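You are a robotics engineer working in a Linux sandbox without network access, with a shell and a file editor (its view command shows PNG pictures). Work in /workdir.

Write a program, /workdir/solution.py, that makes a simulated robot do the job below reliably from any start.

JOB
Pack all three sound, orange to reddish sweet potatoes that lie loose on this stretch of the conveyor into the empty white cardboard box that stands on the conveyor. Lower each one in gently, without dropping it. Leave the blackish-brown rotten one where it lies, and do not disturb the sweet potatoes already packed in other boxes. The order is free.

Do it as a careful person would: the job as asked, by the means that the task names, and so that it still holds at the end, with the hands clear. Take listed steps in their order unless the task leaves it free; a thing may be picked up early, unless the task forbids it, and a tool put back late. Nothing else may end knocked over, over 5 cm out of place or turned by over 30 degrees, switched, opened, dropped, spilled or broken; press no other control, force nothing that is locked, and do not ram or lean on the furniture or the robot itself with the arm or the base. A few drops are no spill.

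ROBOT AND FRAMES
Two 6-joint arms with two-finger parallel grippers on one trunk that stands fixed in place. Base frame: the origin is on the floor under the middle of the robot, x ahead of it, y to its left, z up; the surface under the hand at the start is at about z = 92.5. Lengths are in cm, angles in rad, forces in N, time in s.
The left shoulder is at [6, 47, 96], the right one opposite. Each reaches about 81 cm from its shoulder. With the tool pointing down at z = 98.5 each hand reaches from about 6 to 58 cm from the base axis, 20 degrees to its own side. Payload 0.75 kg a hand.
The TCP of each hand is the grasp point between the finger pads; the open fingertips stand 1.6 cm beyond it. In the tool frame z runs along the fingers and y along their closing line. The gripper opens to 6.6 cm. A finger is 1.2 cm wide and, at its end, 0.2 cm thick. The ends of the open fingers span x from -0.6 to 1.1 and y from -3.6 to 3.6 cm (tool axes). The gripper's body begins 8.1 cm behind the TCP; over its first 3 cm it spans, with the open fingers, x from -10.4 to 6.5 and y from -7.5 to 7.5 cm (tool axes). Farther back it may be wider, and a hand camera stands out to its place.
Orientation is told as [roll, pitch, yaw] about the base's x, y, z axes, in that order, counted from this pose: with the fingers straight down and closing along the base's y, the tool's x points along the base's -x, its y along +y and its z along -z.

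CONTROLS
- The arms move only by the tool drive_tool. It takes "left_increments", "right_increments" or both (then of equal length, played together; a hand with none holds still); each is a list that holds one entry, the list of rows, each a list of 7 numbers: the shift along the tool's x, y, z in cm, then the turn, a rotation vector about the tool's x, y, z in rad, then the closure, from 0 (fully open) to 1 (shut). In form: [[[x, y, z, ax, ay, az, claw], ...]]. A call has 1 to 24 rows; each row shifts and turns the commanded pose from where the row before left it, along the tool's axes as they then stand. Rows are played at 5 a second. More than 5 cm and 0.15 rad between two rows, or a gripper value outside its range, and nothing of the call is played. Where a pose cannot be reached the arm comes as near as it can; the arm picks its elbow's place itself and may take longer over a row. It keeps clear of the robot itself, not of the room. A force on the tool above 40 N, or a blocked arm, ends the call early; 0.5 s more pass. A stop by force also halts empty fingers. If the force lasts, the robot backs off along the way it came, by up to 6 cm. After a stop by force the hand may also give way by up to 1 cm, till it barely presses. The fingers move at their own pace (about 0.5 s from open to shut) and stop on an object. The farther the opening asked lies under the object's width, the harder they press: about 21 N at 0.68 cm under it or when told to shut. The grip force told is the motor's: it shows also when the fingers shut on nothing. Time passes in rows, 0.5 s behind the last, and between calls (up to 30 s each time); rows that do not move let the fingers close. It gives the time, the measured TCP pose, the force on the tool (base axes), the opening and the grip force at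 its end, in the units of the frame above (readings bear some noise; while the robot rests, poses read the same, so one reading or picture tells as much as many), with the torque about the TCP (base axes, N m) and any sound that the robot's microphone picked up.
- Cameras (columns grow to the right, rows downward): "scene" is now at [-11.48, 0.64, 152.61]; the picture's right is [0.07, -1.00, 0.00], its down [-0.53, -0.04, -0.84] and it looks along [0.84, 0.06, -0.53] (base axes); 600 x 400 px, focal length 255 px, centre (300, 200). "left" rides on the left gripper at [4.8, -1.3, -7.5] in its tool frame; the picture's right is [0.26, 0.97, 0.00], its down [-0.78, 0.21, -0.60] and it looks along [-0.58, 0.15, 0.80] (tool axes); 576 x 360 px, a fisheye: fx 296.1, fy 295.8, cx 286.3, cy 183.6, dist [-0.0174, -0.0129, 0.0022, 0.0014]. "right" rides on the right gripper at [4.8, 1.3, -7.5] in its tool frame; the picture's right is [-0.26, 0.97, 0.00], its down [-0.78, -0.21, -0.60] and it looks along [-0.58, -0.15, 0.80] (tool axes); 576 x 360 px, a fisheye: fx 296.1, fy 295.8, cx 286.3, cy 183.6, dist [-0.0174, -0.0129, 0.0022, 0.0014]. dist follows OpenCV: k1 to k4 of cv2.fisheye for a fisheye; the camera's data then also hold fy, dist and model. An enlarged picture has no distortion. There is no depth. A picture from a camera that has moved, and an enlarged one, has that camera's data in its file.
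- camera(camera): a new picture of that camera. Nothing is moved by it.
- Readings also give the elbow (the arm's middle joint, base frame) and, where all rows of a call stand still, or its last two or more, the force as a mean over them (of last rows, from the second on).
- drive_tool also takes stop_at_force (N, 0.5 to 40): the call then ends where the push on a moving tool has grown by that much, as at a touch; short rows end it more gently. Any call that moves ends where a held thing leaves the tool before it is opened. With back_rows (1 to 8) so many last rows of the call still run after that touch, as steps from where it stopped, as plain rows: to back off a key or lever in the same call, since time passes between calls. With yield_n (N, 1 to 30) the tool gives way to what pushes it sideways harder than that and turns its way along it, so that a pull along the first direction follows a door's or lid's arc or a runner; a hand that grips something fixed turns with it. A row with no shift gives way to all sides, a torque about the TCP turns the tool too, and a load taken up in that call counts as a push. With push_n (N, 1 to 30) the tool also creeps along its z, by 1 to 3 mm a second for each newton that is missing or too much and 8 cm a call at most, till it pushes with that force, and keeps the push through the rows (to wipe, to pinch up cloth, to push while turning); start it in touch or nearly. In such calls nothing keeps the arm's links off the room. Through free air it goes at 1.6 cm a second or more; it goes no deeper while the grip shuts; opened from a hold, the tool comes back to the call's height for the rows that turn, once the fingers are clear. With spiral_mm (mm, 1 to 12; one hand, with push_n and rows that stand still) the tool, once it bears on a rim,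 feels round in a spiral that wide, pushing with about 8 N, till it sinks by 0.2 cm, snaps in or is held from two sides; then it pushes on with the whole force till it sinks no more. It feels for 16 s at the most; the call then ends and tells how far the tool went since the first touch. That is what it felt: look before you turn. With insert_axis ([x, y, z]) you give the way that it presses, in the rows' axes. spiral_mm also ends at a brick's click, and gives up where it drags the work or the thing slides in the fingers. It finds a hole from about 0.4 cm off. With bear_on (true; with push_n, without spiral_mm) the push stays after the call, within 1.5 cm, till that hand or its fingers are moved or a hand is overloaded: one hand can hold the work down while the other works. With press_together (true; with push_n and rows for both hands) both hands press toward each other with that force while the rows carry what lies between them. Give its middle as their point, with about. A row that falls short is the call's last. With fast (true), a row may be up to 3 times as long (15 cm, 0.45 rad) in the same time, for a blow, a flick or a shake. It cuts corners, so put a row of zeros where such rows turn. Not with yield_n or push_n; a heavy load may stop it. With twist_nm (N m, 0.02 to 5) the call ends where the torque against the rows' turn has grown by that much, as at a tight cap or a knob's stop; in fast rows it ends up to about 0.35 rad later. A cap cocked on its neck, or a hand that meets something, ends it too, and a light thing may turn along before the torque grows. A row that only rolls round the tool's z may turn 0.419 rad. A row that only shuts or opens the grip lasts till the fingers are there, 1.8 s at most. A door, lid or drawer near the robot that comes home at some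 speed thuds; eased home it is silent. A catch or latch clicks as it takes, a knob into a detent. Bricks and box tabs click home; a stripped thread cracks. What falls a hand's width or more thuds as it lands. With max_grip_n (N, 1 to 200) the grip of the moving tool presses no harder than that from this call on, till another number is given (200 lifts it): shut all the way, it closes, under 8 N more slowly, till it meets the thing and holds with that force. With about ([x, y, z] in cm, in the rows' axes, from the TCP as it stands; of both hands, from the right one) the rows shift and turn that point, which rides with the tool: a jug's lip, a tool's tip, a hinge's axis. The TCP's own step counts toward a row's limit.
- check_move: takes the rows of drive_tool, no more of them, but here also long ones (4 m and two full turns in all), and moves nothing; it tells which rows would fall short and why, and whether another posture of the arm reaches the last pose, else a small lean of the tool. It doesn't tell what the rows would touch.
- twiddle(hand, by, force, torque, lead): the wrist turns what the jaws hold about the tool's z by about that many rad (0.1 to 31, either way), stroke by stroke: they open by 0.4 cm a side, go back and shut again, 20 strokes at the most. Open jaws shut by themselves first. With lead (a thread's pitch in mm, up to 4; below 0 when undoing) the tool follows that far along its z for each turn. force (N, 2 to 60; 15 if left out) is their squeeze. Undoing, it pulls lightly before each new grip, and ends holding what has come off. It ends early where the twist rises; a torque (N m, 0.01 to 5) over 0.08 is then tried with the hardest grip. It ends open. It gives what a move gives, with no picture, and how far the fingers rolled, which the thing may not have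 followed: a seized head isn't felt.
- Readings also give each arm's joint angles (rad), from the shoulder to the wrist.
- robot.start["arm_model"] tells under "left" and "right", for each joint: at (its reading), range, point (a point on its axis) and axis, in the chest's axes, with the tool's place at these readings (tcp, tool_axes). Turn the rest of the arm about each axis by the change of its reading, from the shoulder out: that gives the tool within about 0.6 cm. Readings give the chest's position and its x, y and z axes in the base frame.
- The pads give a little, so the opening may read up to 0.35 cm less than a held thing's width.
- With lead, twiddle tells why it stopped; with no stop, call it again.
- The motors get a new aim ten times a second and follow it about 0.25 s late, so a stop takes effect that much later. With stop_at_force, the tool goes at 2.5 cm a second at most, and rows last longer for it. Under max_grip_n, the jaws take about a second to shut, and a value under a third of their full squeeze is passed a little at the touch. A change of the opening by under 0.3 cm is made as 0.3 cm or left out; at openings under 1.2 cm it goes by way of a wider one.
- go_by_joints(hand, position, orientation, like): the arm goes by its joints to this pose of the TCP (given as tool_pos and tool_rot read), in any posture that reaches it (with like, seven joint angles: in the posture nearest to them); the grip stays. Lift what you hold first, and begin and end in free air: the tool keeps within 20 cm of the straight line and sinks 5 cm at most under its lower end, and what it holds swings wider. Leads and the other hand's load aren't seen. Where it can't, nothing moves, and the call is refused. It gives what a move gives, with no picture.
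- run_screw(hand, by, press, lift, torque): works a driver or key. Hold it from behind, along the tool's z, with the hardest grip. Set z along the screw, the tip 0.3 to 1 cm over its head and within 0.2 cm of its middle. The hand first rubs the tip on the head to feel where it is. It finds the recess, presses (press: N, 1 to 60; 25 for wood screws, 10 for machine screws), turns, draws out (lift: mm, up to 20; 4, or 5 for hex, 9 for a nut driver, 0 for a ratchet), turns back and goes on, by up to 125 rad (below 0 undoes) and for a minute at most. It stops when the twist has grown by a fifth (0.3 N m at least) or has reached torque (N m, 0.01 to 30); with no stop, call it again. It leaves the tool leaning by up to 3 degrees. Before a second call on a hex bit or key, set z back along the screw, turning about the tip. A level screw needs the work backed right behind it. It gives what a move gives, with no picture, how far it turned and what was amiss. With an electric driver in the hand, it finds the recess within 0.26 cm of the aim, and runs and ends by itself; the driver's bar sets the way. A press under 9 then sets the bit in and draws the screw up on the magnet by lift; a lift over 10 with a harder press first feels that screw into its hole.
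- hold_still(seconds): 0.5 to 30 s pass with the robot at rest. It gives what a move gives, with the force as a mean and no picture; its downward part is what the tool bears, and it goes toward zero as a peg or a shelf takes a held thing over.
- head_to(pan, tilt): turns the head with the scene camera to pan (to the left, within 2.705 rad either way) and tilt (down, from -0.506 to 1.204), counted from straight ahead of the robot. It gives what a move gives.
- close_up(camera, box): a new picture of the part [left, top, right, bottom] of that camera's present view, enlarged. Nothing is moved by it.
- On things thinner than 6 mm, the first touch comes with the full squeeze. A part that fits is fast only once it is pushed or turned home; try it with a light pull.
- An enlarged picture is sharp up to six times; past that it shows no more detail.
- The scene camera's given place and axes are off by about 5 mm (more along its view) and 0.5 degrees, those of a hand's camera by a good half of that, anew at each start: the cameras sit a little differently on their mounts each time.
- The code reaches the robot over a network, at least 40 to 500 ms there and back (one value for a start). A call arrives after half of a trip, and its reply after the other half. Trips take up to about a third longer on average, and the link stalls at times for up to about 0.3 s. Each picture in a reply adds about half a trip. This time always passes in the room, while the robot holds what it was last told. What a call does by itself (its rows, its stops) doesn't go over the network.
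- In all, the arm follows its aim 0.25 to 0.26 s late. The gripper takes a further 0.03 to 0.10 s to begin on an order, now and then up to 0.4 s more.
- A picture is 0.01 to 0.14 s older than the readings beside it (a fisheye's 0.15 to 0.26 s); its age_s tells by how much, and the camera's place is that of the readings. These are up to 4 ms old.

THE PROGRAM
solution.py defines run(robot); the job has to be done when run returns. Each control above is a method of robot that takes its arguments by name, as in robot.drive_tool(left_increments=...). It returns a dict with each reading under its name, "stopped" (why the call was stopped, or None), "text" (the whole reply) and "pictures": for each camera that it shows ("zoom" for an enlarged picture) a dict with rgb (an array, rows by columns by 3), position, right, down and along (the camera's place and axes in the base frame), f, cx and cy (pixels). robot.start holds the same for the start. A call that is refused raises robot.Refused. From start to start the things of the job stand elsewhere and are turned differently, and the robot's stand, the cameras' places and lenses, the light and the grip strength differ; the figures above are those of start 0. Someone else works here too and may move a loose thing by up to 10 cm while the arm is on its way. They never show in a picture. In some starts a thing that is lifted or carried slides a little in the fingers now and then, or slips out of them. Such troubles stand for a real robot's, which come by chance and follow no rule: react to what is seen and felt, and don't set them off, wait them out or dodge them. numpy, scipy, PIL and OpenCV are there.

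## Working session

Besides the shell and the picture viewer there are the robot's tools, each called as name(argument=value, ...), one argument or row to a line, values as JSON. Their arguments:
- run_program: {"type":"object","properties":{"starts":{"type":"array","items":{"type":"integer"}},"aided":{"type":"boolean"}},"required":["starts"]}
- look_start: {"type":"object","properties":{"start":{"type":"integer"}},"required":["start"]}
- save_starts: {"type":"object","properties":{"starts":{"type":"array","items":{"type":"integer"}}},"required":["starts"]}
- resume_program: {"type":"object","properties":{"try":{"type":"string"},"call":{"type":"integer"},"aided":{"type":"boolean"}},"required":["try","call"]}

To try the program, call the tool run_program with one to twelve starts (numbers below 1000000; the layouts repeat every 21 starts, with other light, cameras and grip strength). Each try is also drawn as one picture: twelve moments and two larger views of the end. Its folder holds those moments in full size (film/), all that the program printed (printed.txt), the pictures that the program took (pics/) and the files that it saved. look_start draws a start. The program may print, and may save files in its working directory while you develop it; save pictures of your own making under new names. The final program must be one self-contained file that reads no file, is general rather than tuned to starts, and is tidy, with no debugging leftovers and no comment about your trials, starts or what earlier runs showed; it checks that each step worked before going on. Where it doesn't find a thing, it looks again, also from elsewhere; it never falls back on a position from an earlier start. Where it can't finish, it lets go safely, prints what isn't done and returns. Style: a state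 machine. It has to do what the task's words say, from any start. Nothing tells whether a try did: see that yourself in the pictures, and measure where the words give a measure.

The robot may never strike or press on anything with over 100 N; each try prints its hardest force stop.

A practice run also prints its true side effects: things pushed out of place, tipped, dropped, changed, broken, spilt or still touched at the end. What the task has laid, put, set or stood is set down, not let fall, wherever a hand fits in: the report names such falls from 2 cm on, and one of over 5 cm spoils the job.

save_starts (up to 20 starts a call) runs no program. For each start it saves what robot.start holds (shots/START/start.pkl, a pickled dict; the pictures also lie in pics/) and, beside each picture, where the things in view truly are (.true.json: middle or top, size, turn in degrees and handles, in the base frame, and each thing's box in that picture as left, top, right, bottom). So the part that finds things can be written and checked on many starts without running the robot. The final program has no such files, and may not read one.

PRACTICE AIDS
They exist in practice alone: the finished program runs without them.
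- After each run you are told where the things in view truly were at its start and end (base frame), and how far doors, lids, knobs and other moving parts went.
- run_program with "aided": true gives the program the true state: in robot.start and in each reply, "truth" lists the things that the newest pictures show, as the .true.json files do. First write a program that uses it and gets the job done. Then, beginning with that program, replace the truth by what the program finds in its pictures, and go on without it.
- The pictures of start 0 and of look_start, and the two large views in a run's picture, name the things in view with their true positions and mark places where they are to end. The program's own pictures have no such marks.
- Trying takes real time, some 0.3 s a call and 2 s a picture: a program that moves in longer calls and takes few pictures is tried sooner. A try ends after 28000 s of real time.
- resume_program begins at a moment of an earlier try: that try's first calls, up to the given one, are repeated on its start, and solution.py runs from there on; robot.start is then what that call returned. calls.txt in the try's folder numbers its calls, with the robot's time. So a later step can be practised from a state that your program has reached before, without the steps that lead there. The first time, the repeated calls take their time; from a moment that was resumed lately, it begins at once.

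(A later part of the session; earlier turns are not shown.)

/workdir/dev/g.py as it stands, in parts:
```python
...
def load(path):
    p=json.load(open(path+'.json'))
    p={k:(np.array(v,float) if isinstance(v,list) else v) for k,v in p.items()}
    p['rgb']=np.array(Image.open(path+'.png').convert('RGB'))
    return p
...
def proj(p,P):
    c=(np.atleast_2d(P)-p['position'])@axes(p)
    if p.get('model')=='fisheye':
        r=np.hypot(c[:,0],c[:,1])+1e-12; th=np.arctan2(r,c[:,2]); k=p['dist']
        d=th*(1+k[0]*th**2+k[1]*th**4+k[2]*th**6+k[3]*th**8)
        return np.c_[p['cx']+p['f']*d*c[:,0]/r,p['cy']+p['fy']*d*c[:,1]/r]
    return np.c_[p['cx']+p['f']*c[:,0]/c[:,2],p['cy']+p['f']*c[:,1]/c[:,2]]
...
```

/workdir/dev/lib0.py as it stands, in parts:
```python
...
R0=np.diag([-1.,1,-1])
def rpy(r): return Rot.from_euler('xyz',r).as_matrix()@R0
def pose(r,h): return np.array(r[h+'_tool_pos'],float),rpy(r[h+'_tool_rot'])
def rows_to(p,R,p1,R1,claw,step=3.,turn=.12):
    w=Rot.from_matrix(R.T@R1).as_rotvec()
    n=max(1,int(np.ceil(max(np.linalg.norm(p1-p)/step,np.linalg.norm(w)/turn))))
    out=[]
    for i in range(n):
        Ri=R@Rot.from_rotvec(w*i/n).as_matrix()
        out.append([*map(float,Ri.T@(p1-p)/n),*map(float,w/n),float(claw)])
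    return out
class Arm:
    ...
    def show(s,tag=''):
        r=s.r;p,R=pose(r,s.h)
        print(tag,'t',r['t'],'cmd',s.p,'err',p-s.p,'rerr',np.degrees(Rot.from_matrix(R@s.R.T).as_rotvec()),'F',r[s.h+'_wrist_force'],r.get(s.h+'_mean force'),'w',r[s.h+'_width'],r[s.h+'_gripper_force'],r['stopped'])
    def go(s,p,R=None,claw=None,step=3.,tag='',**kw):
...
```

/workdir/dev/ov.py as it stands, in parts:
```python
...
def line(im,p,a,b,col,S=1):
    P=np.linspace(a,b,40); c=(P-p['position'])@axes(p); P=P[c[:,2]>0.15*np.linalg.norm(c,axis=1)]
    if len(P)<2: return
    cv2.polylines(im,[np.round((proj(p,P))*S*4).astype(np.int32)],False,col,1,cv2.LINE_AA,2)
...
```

View /workdir/pics/a.png

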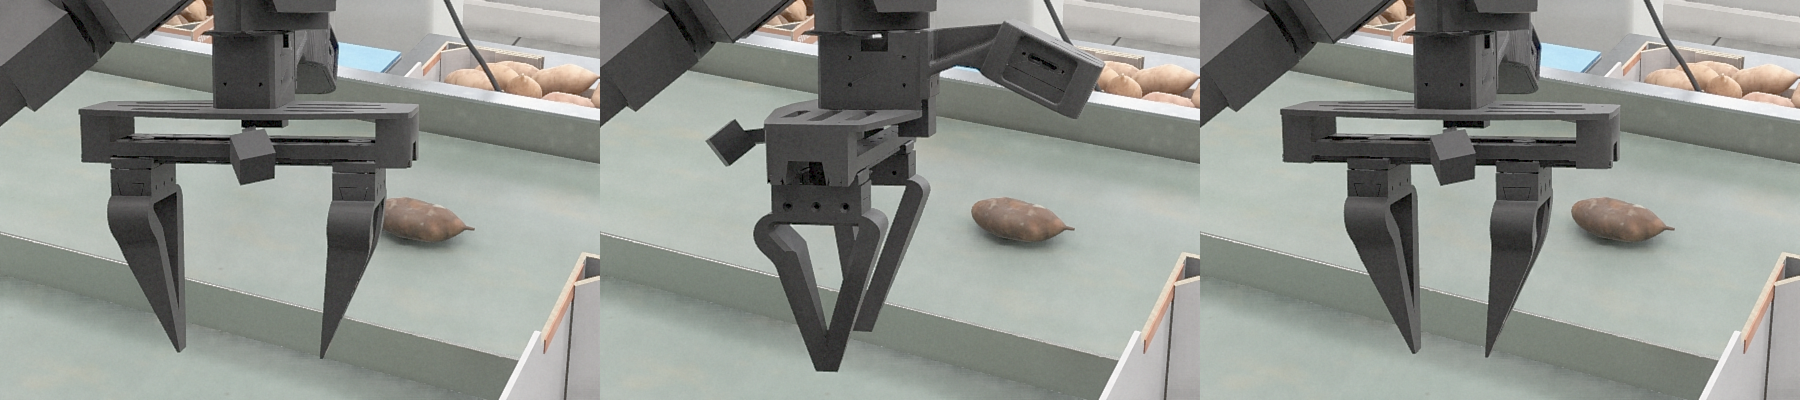

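```bash
cd /workdir/dev && cat > grip.py <<'EOF'
from g import *
from lib0 import rpy
from ov import line
from scipy.optimize import least_squares
A=load('../runs/004_start0/pics/035_zoom');B=load('../runs/004_start0/pics/038_zoom')
pa,Ra=np.array([31.02,28.13,119.12]),rpy([-0.024,0.316,0.286])
pb,Rb=np.array([31.01,28.12,119.14]),rpy([-0.318,-0.021,-1.278])
def T(x,p,R): return p+x[:3],Rot.from_rotvec(x[3:6]).as_matrix()@R
obs=[(A,pa,Ra,[0,3.35,1.6],[181,351]),(A,pa,Ra,[0,-3.35,1.6],[321,357]),(B,pb,Rb,[0,3.35,1.6],[227,371]),(B,pb,Rb,[0,-3.35,1.6],[262,330])]
for o in obs: print(proj(o[0],o[1]+o[2]@o[3]),o[4])
for o in [(A,pa,Ra),(B,pb,Rb)]:print(proj(o[0],o[1]+o[2]@[4.8,-1.3,-7.5]))
def res(x):
    r=[]
    for p,P,R,q,uv in obs:
        P,R=T(x,P,R); r+=list(proj(p,P+R@q)[0]-uv)
    for p,P,R,uv in [(A,pa,Ra,[253,156]),(B,pb,Rb,[131,142])]:
        P,R=T(x,P,R); r+=list(proj(p,P+R@(np.array([4.8,-1.3,-7.5])-x[6]*np.array([-.58,.15,.8])))[0]-uv)
    return np.r_[r,x[:3]*1,x[3:6]*10]
s=least_squares(res,np.zeros(7));print(s.x,np.degrees(s.x[3:6]),s.fun)
def box(lo,hi):
    import itertools
    c=[np.array(k) for k in itertools.product(*zip(lo,hi))]
    return [(a,b) for i,a in enumerate(c) for b in c[:i] if (a!=b).sum()==1]
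E=box([-2.2,-7.5,-9.6],[2.2,7.5,-7.0])+box([-11.2,-2.2,-13.6],[-6.3,2.2,-9.5])+box([4.3,-2.6,-9.6],[6.5,-.3,-7.2])+box([-2.4,-1.7,-14],[2.4,1.7,-9.6])
for sg in (1,-1):
    ring=lambda z,x0,x1,t:[np.array([x,sg*(3.3+y),z]) for x,y in [(x0,0),(x1,0),(x1,t),(x0,t)]]
    Rg=[ring(1.6,-.5,.5,.2),ring(-4.3,-2.3,3,2.8),ring(-5.4,-2.3,3,2.8)]
    for k,r in enumerate(Rg):
        E+=[(r[i],r[(i+1)%4]) for i in range(4)]
        if k: E+=list(zip(r,Rg[k-1]))
ims=[]
for p,P,R in [(A,pa,Ra),(B,pb,Rb)]:
    P,R=T(s.x,P,R);im=cv2.resize((255*(p['rgb']/255)**.6).astype(np.uint8),None,fx=2,fy=2,interpolation=cv2.INTER_CUBIC)
    for a,b in E: line(im,p,P+R@a,P+R@b,(255,0,0),2)
    ims.append(im[:,100:1100])
Image.fromarray(np.hstack(ims)).save('../pics/a.png')
EOF
python3 grip.py
```

```text
[[181.61 350.69]] [181, 351]
[[321.54 358.99]] [321, 357]
[[264.75 334.22]] [227, 371]
[[235.85 377.43]] [262, 330]
[[259.41 183.22]]
[[142.14 163.6 ]]
[-1.31 -0.13  1.15 -0.12  0.52  0.43 -0.67] [-6.99 29.74 24.44] [-11.91   5.07  -6.64 -10.48   1.87  -3.86  -3.28   3.09  16.84 -18.09   3.23  24.06  -1.31  -0.13   1.15  -1.22   5.19   4.27]
```

View /workdir/pics/a.png

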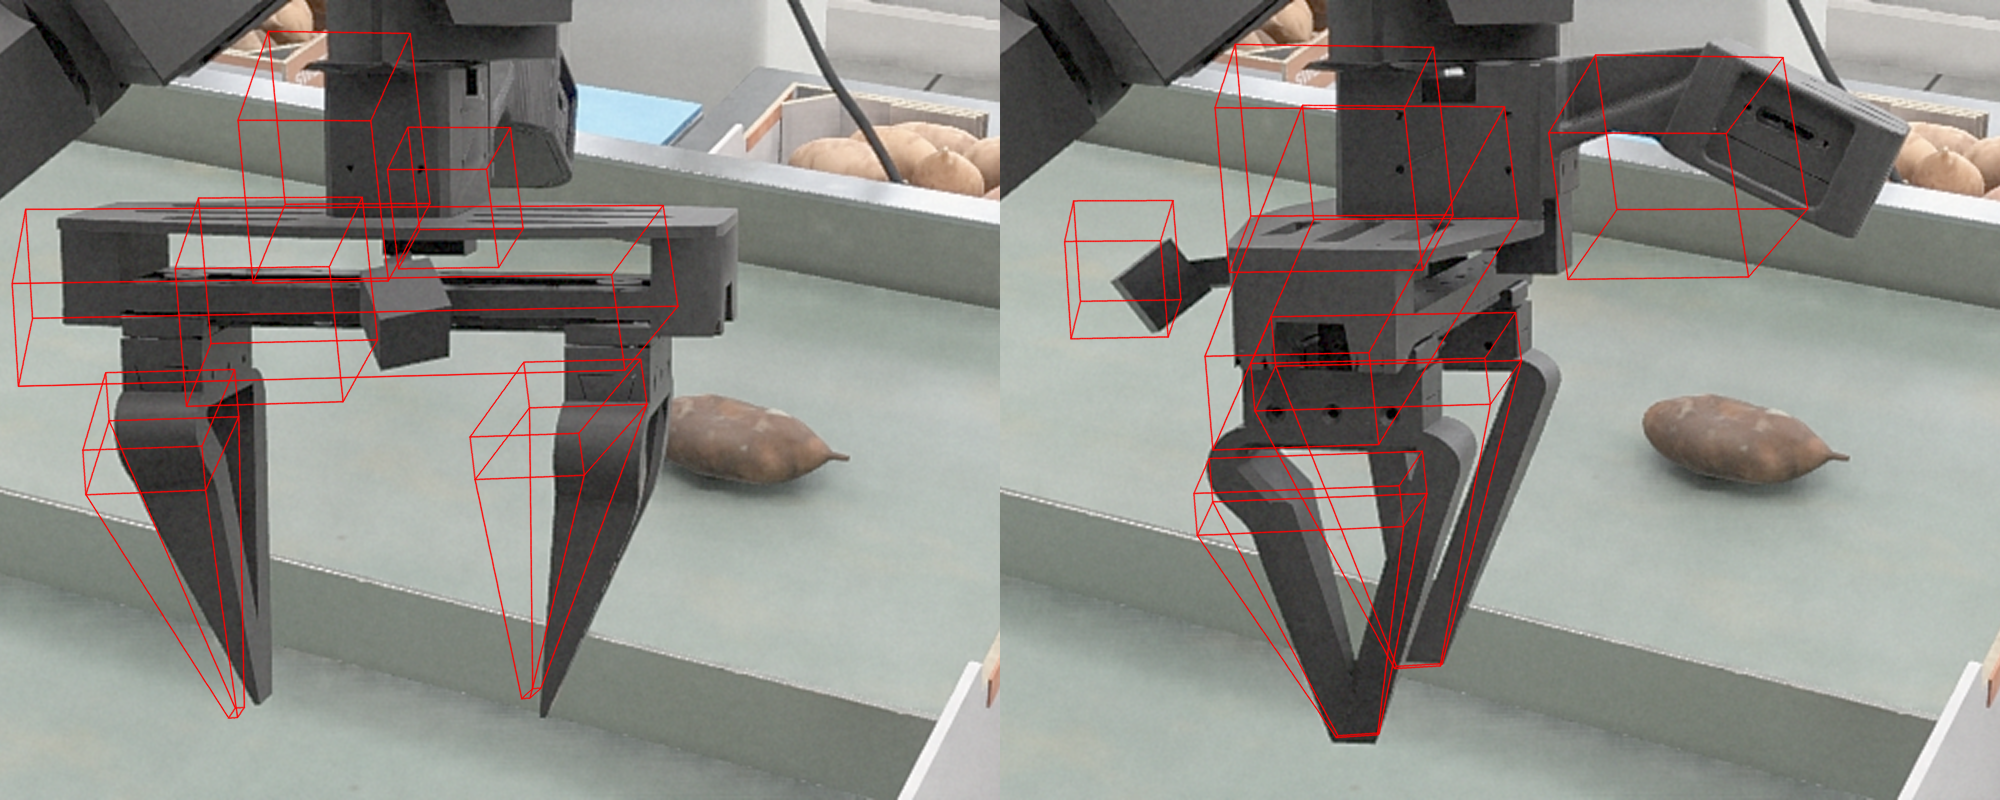

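```bash
cd /workdir/dev && sed -i 's/(B,pb,Rb,\[0,3.35,1.6\],\[227,371\]),(B,pb,Rb,\[0,-3.35,1.6\],\[262,330\])/(B,pb,Rb,[0,-3.35,1.6],[227,371]),(B,pb,Rb,[0,3.35,1.6],[262,330])/; s/x\[6\]\*np.array/0.9*np.array/; s/box(\[-2.2,-7.5,-9.6\],\[2.2,7.5,-7.0\])/box([-1.9,-7.5,-9.5],[1.9,7.5,-7.0])/' grip.py && python3 grip.py
```

```text
[[181.61 350.69]] [181, 351]
[[321.54 358.99]] [321, 357]
[[235.85 377.43]] [227, 371]
[[264.75 334.22]] [262, 330]
[[259.41 183.22]]
[[142.14 163.6 ]]
[-0.05  0.1   0.21 -0.03  0.04 -0.04  0.  ] [-1.57  2.03 -2.12] [-1.53 -3.91 -2.48 -0.61  3.03 -0.09  2.77  4.16  0.25  1.25 -2.02 -0.73 -0.05  0.1   0.21 -0.27  0.35 -0.37]
```

View /workdir/pics/a.png

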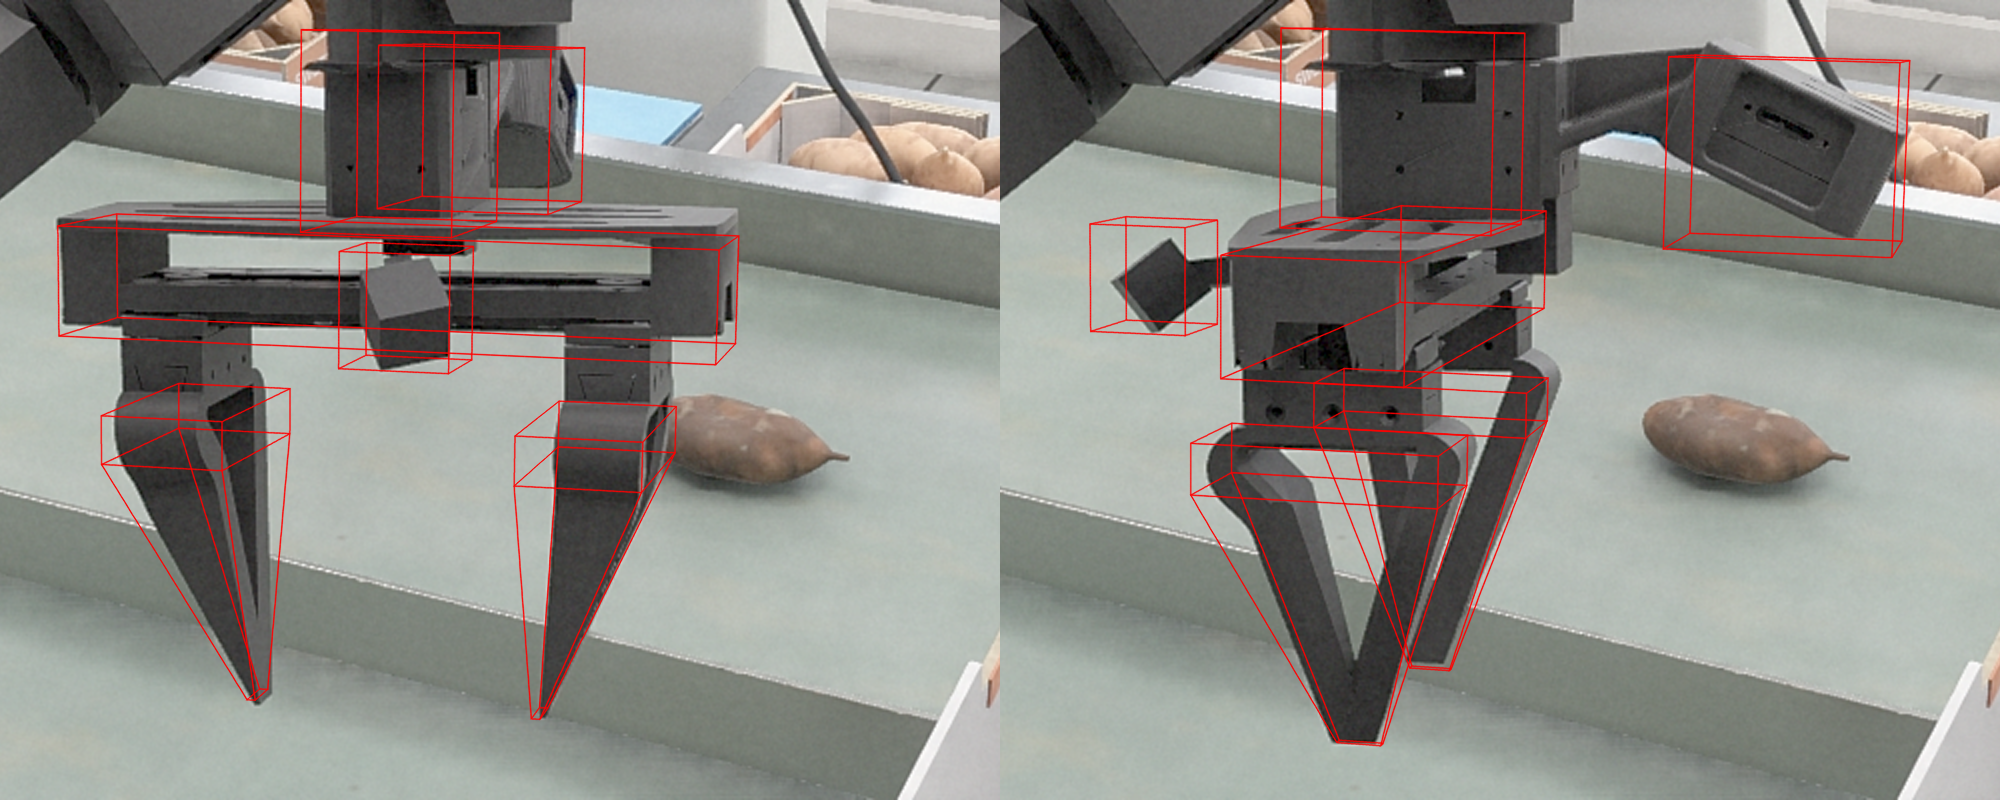

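```bash
cd /workdir && cat dev/lib0.py > solution.py; cat >> solution.py <<'EOF'
def zoom_at(robot,P,half):
    r=robot.camera(camera='scene');p=r['pictures']['scene']
    c=np.array([p['right'],p['down'],p['along']])@(P-p['position'])
    u=p['cx']+p['f']*c[0]/c[2];v=p['cy']+p['f']*c[1]/c[2];k=p['f']*half/c[2]
    robot.close_up(camera='scene',box=[int(u-1.5*k),int(v-k),int(u+1.5*k),int(v+k)])
def touch(A,d,n):
    d=np.array(d,float);last=None
    for i in range(n):
        p=A.p+d
        A.r=A.robot.drive_tool(**{A.h+'_increments':[rows_to(A.p,A.R,p,A.R,A.claw)]});A.p=p
        q=pose(A.r,A.h)[0]
        if last is not None and (q-last)@d/(d@d)<.35: break
        last=q
    A.show('touch');print('   at',q)
def run(robot):
    A=Arm(robot,'right')
    robot.head_to(pan=-.5,tilt=.7)
    A.go([30.7,-50,105],R0,claw=1)
    A.go([30.7,-50,101.5]);touch(A,[0,0,-.4],14)
    A.go([30.7,-50,106])
    A.go([40,-50,106])
    A.go([40,-50,96]);touch(A,[0,0,-.4],10)
    A.go([40,-50,97]);A.go([40,-50,99.2])
    A.go([35,-50,99.2]);touch(A,[-.4,0,0],14)
    zoom_at(robot,pose(A.r,'right')[0],8)
    A.go([40,-50,104])
    R=rpy([0,-.2,0])
    for x in [55.5,56.3,57.1,57.9,58.7]:
        A.go([x,-50,98],R);A.go([x,-50,95.8]);touch(A,[0,0,-.4],10)
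        if x==57.1: zoom_at(robot,pose(A.r,'right')[0],7)
        A.go([x,-50,98.5])
    A.go([50,-45,104],rpy([0,0,1.57]),claw=0);robot.camera(camera='right')
    A.go([42,-45,104],rpy([0,0,2.9]),claw=0);robot.camera(camera='right')
    robot.head_to(pan=.4,tilt=.7)
    zoom_at(robot,np.array([57,30,93]),11)
EOF
```

```text
(no output)
```

run_program(
  starts=[0],
  aided=true,
)

```text
start 0: the program ran to its end; ended at 90 s after 79 calls; force stops 0; side effects: none; picture: runs/005_start0/film.png
truly, at the start (base frame, cm): sweet potato middle [42.1, -30.3, 94.1], turned 120.0 degrees; empty sweet potato box middle [48.2, 0.0, 100.3], turned 90.0 degrees; sweet potato middle [40.5, 39.4, 94.4], turned -62.0 degrees; sweet potato middle [52.8, 29.6, 94.4], turned 131.0 degrees; rotten sweet potato middle [83.2, 39.4, 94.1], turned -88.0 degrees
truly, at the end (base frame, cm): sweet potato middle [42.1, -30.3, 94.1], turned 120.0 degrees; empty sweet potato box middle [48.2, 0.0, 100.3], turned 90.0 degrees; sweet potato middle [40.5, 39.4, 94.4], turned -62.0 degrees; sweet potato middle [52.8, 29.6, 94.4], turned 131.0 degrees; rotten sweet potato middle [83.2, 39.4, 94.1], turned -88.0 degrees
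one w 0.0 16.2 None
   at [ 55.57 -50.07  94.83]
 t 43.8 cmd [ 55.5 -50.   98.5] err [-0.09 -0.04 -1.2 ] rerr [-0.12  1.55  0.21] F [-9.0, -0.3, -6.7] None w 0.0 16.4 None
 t 44.9 cmd [ 56.3 -50.   98. ] err [-0.19 -0.03 -0.08] rerr [-0.11  0.46  0.21] F [-19.7, 0.1, -4.4] None w 0.0 16.2 None
 t 45.9 cmd [ 56.3 -50.   95.8] err [ 0.14 -0.06  0.48] rerr [-0.17 -0.17  0.19] F [2.6, -0.5, 5.8] None w 0.0 15.9 None
touch t 50.1 cmd [ 56.3 -50.   94.2] err [ 0.11 -0.08  0.96] rerr [-0.22 -0.46  0.18] F [7.1, -1.0, 18.6] None w 0.0 16.4 None
   at [ 56.41 -50.08  95.16]
 t 51.4 cmd [ 56.3 -50.   98.5] err [-0.14 -0.04 -1.17] rerr [-0.06  1.43  0.16] F [-11.3, 0.1, -5.5] None w 0.0 16.3 None
 t 52.4 cmd [ 57.1 -50.   98. ] err [-0.28 -0.07 -0.15] rerr [-0.11  0.57  0.15] F [-21.3, 1.0, -4.7] None w 0.0 16.1 None
 t 53.5 cmd [ 57.1 -50.   95.8] err [ 0.01 -0.07  0.56] rerr [-0.17 -0.06  0.14] F [3.0, -1.1, 6.0] None w 0.0 16.5 None
touch t 57.7 cmd [ 57.1 -50.   94.2] err [ 0.03 -0.06  1.08] rerr [-0.28 -0.46  0.17] F [7.9, 0.6, 19.4] None w 0.0 16.8 None
   at [ 57.13 -50.06  95.28]
 t 60.0 cmd [ 57.1 -50.   98.5] err [-0.18 -0.04 -0.88] rerr [-0.12  1.26  0.21] F [-12.8, 1.2, -5.5] None w 0.0 16.9 None
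 t 61.0 cmd [ 57.9 -50.   98. ] err [-0.19 -0.08 -0.09] rerr [-0.17  0.46  0.14] F [-20.9, 1.2, -5.3] None w 0.0 16.6 None
 t 62.0 cmd [ 57.9 -50.   95.8] err [ 0.15 -0.13  0.55] rerr [-0.17 -0.    0.2 ] F [4.3, -0.6, 6.7] None w 0.0 16.4 None
touch t 68.4 cmd [ 57.9 -50.   93.4] err [ 0.06 -0.11  0.85] rerr [-0.17 -0.23  0.14] F [3.2, -0.5, 13.8] None w 0.0 16.8 None
   at [ 57.96 -50.11  94.25]
 t 69.6 cmd [ 57.9 -50.   98.5] err [-0.09 -0.07 -1.38] rerr [-0.12  1.66  0.15] F [-11.1, 0.3, -7.3] None w 0.0 16.1 None
 t 70.7 cmd [ 58.7 -50.   98. ] err [-0.3  -0.03 -0.07] rerr [-0.11  0.57  0.15] F [-22.4, 0.6, -5.8] None w 0.0 15.8 None
 t 71.7 cmd [ 58.7 -50.   95.8] err [-0.01 -0.03  0.46] rerr [-0.22 -0.    0.13] F [4.0, 0.3, 6.7] None w 0.0 16.1 None
touch t 78.0 cmd [ 58.7 -50.   93.4] err [ 0.   -0.03  0.84] rerr [-0.22 -0.11  0.13] F [10.0, -1.3, 15.1] None w 0.0 16.9 None
   at [ 58.7  -50.03  94.24]
 t 79.3 cmd [ 58.7 -50.   98.5] err [-0.17 -0.02 -1.26] rerr [-0.12  1.66  0.21] F [-10.8, 0.8, -6.5] None w 0.0 16.5 None
 t 83.0 cmd [ 50. -45. 104.] err [ 0.41 -0.07 -1.28] rerr [-0.11  1.6  -0.52] F [23.5, -0.3, 4.8] None w 6.55 0.1 None
 t 86.8 cmd [ 42. -45. 104.] err [ 0.53 -0.07 -0.66] rerr [-0.1   1.26 -0.57] F [17.4, 0.8, 3.0] None w 6.55 0.0 None
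```

```bash
cd /workdir && grep -A1 "^touch" runs/005_start0/printed.txt | cut -c1-200 | head -12; python3 -c "
from PIL import Image
import glob
f=sorted(glob.glob('runs/005_start0/pics/*zoom.png'))+sorted(glob.glob('runs/005_start0/pics/*right.png'))[1:];print(f)
W=Image.new('RGB',(1800,800))
for i,n in enumerate(f): W.paste(Image.open(n),((i%3)*600,i//3*400))
W.save('pics/a.png')"
```

```text
touch t 11.8 cmd [ 30.7 -50.   98.7] err [0.11 0.04 0.9 ] rerr [-0.12 -0.92 -0.12] F [3.5, -0.2, 26.5] None w 0.0 16.8 None
   at [ 30.81 -49.96  99.6 ]
--
touch t 23.9 cmd [ 40.  -50.   93.2] err [ 0.09 -0.06  0.84] rerr [ 0.   -0.74  0.  ] F [4.9, -0.7, 20.6] None w 0.0 16.5 None
   at [ 40.09 -50.06  94.04]
--
touch t 31.6 cmd [ 33.4 -50.   99.2] err [ 0.68  0.07 -0.36] rerr [ 0.11 -0.11 -0.11] F [28.5, -1.0, 0.4] None w 0.0 16.2 None
   at [ 34.08 -49.93  98.84]
--
touch t 42.5 cmd [ 55.5 -50.   93.8] err [ 0.07 -0.07  1.03] rerr [-0.17 -0.46  0.14] F [7.1, -1.2, 18.2] None w 0.0 16.2 None
   at [ 55.57 -50.07  94.83]
--
['runs/005_start0/pics/034_zoom.png', 'runs/005_start0/pics/062_zoom.png', 'runs/005_start0/pics/093_zoom.png', 'runs/005_start0/pics/087_right.png', 'runs/005_start0/pics/090_right.png']
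```

View /workdir/pics/a.png

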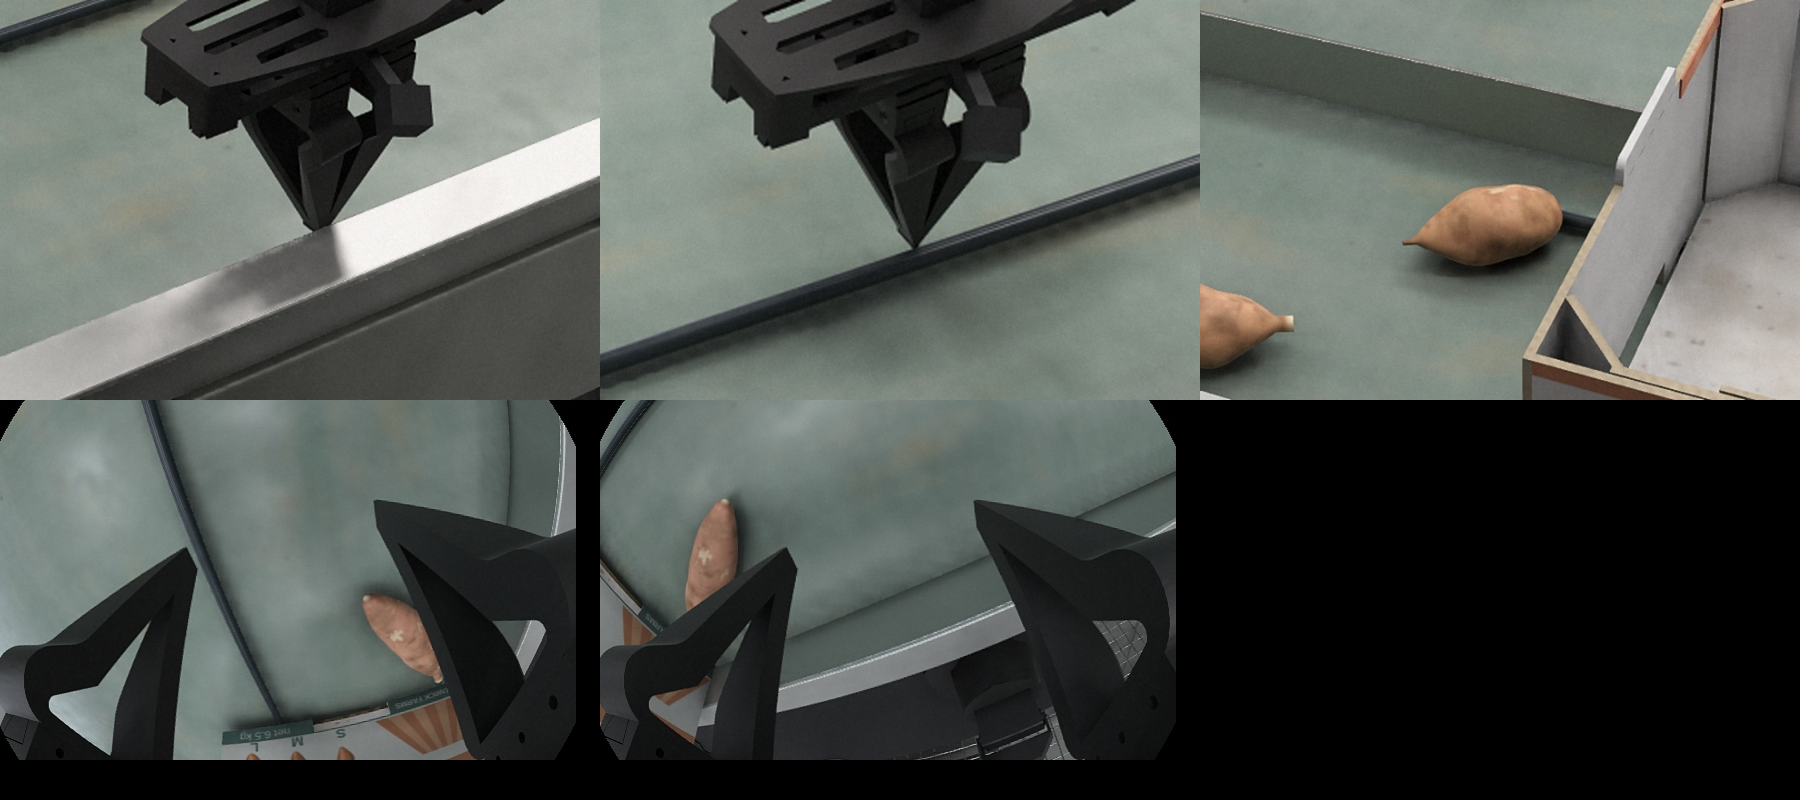

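```bash
cd /workdir/dev && cat > col.py <<'EOF'
from g import *
np.set_printoptions(precision=2,suppress=True,linewidth=200)
def chroma(rgb):
    L=np.log(cv2.GaussianBlur(rgb.astype(np.float32),(0,0),1)+4)
    return np.dstack([L[...,0]-L[...,1],L[...,2]-L[...,1],L[...,1]])
def at(c,p,P):
    uv=np.round(proj(p,P)).astype(int);ok=(uv[:,0]>=0)&(uv[:,0]<c.shape[1])&(uv[:,1]>=0)&(uv[:,1]<c.shape[0]);uv=uv[ok]
    return c[uv[:,1],uv[:,0]]
for s in range(21):
    p=load(f'../shots/{s}/pics/000_scene');c=chroma(p['rgb']);T=json.load(open(f'../shots/{s}/pics/000_scene.true.json'))['things']
    G=np.array([[x,y,92.5] for x in range(45,95,3) for y in range(-60,60,3) if abs(y)>32]);belt=np.median(at(c,p,G),0)
    o=f'{s:2d} belt {belt} '
    for t in sorted(T,key=lambda t:(t['name'][0],t['size'])):
        b=t['box'];k=c[b[1]:b[3],b[0]:b[2]].reshape(-1,3)-belt
        if 'box' in t['name']: v=np.median(at(c,p,np.array([[t['centre'][0]+x,t['centre'][1]+y,94] for x in range(0,12,2) for y in range(-12,12,2)])),0)-belt
        else: v=np.median(k[k[:,0]>max(.25,.6*k[:,0].max())],0)
        o+=f"{t['name'][0]}{v} "
    print(o)
# finger tips
for h in ['left','right']:
    tiles=[]
    for s in range(21):
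        p=load(f'../shots/{s}/pics/000_{h}');d=pickle.load(open(f'../shots/{s}/start.pkl','rb'))
        from lib0 import pose
        P,R=pose(d,h);col=[]
        for sg in (1,-1):
            uv=proj(p,P+np.array([[x,sg*3.3,1.6] for x in(-.55,.55)])@R.T);c=np.round(uv.mean(0)).astype(int)
            t=cv2.resize(p['rgb'][c[1]-22:c[1]+22,c[0]-22:c[0]+22],None,fx=2,fy=2)
            for q in uv: cv2.circle(t,tuple(((q-c+22)*2).astype(int)),2,(255,0,0),-1)
            col.append(t)
        tiles.append(np.vstack(col))
    globals()[h]=np.hstack(tiles)
Image.fromarray(np.vstack([left,right])).save('../pics/a.png')
EOF
python3 col.py 2>&1 | grep -v Warn
```

```text
 0 belt [-0.08 -0.07  4.82] e[0.11 0.04 0.23] r[ 0.3  -0.12 -0.89] s[ 0.36 -0.2  -0.28] s[ 0.36 -0.19 -0.31] s[ 0.37 -0.12 -0.21] 
 1 belt [-0.1  -0.07  5.21] e[0.1  0.04 0.21] s[ 0.33 -0.19 -0.1 ] s[ 0.34 -0.21 -0.27] s[ 0.34 -0.13 -0.27] 
 2 belt [-0.12 -0.01  5.2 ] e[0.1  0.04 0.22] r[ 0.28 -0.1  -0.61] s[ 0.29 -0.13 -0.07] s[ 0.33 -0.19 -0.25] s[ 0.34 -0.1  -0.14] 
 3 belt [-0.07 -0.14  4.95] e[0.11 0.05 0.22] r[ 0.29 -0.08 -0.58] s[ 0.34 -0.19 -0.22] s[ 0.35 -0.2  -0.34] s[ 0.35 -0.11 -0.09] 
 4 belt [-0.11 -0.04  5.08] e[0.1  0.04 0.22] r[ 0.29 -0.11 -0.82] s[ 0.34 -0.19 -0.21] s[ 0.34 -0.2  -0.31] s[ 0.35 -0.11 -0.21] 
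 5 belt [-0.09 -0.07  5.02] e[0.1  0.04 0.22] r[ 0.3  -0.09 -0.59] s[ 0.34 -0.19 -0.23] s[ 0.34 -0.21 -0.33] s[ 0.34 -0.11 -0.11] 
 6 belt [-0.11 -0.    5.19] e[0.1  0.03 0.25] r[ 0.28 -0.09 -0.71] s[ 0.32 -0.19 -0.15] s[ 0.33 -0.19 -0.24] s[ 0.34 -0.13 -0.22] 
 7 belt [-0.14 -0.03  4.96] e[0.11 0.04 0.23] s[ 0.35 -0.19 -0.22] s[ 0.36 -0.21 -0.29] s[ 0.36 -0.12 -0.32] 
 8 belt [-0.06 -0.1   4.78] e[0.11 0.05 0.23] r[ 0.3  -0.09 -0.47] s[ 0.36 -0.19 -0.23] s[ 0.37 -0.21 -0.3 ] s[ 0.36 -0.11 -0.04] 
 9 belt [-0.11 -0.04  4.97] e[0.1  0.05 0.24] r[ 0.31 -0.1  -0.73] s[ 0.34 -0.19 -0.35] s[ 0.34 -0.2  -0.26] s[ 0.34 -0.12 -0.16] 
10 belt [-0.15 -0.01  4.97] e[0.1  0.05 0.23] s[ 0.35 -0.18 -0.32] s[ 0.35 -0.19 -0.3 ] s[ 0.35 -0.11 -0.32] 
11 belt [-0.09 -0.05  5.12] e[0.1  0.04 0.22] r[ 0.27 -0.08 -0.49] s[ 0.33 -0.19 -0.15] s[ 0.34 -0.21 -0.3 ] s[ 0.34 -0.11 -0.12] 
12 belt [-0.08 -0.06  5.15] e[0.1  0.04 0.18] r[ 0.28 -0.11 -0.86] s[ 0.33 -0.19 -0.13] s[ 0.34 -0.2  -0.26] s[ 0.32 -0.11 -0.03] 
13 belt [-0.09 -0.1   5.22] e[0.1  0.05 0.24] r[ 0.29 -0.1  -0.67] s[ 0.33 -0.18 -0.11] s[ 0.35 -0.2  -0.27] s[ 0.35 -0.12 -0.26] 
14 belt [-0.11 -0.05  5.08] e[0.1  0.04 0.23] s[ 0.33 -0.18 -0.13] s[ 0.34 -0.21 -0.28] s[ 0.35 -0.12 -0.21] 
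15 belt [-0.07 -0.09  4.96] e[0.11 0.04 0.25] r[ 0.28 -0.11 -0.56] s[ 0.35 -0.19 -0.11] s[ 0.36 -0.2  -0.22] s[ 0.36 -0.12 -0.26] 
16 belt [-0.11 -0.03  5.  ] e[0.1  0.04 0.21] r[ 0.27 -0.08 -0.48] s[ 0.35 -0.19 -0.19] s[ 0.36 -0.21 -0.31] s[ 0.36 -0.12 -0.21] 
17 belt [-0.09 -0.1   5.07] e[0.1  0.04 0.23] s[ 0.34 -0.19 -0.25] s[ 0.34 -0.21 -0.28] s[ 0.35 -0.13 -0.23] 
18 belt [-0.08 -0.1   5.08] e[0.1  0.04 0.26] r[ 0.28 -0.12 -0.75] s[ 0.34 -0.21 -0.33] s[ 0.34 -0.21 -0.28] s[ 0.35 -0.13 -0.3 ] 
19 belt [-0.09 -0.08  5.01] e[0.11 0.04 0.22] r[ 0.28 -0.08 -0.67] s[ 0.35 -0.18 -0.28] s[ 0.35 -0.21 -0.32] s[ 0.35 -0.13 -0.27] 
20 belt [-0.1  -0.06  5.01] e[0.1  0.04 0.25] r[ 0.29 -0.1  -0.6 ] s[ 0.34 -0.19 -0.09] s[ 0.34 -0.19 -0.19] s[ 0.35 -0.13 -0.23] 
```

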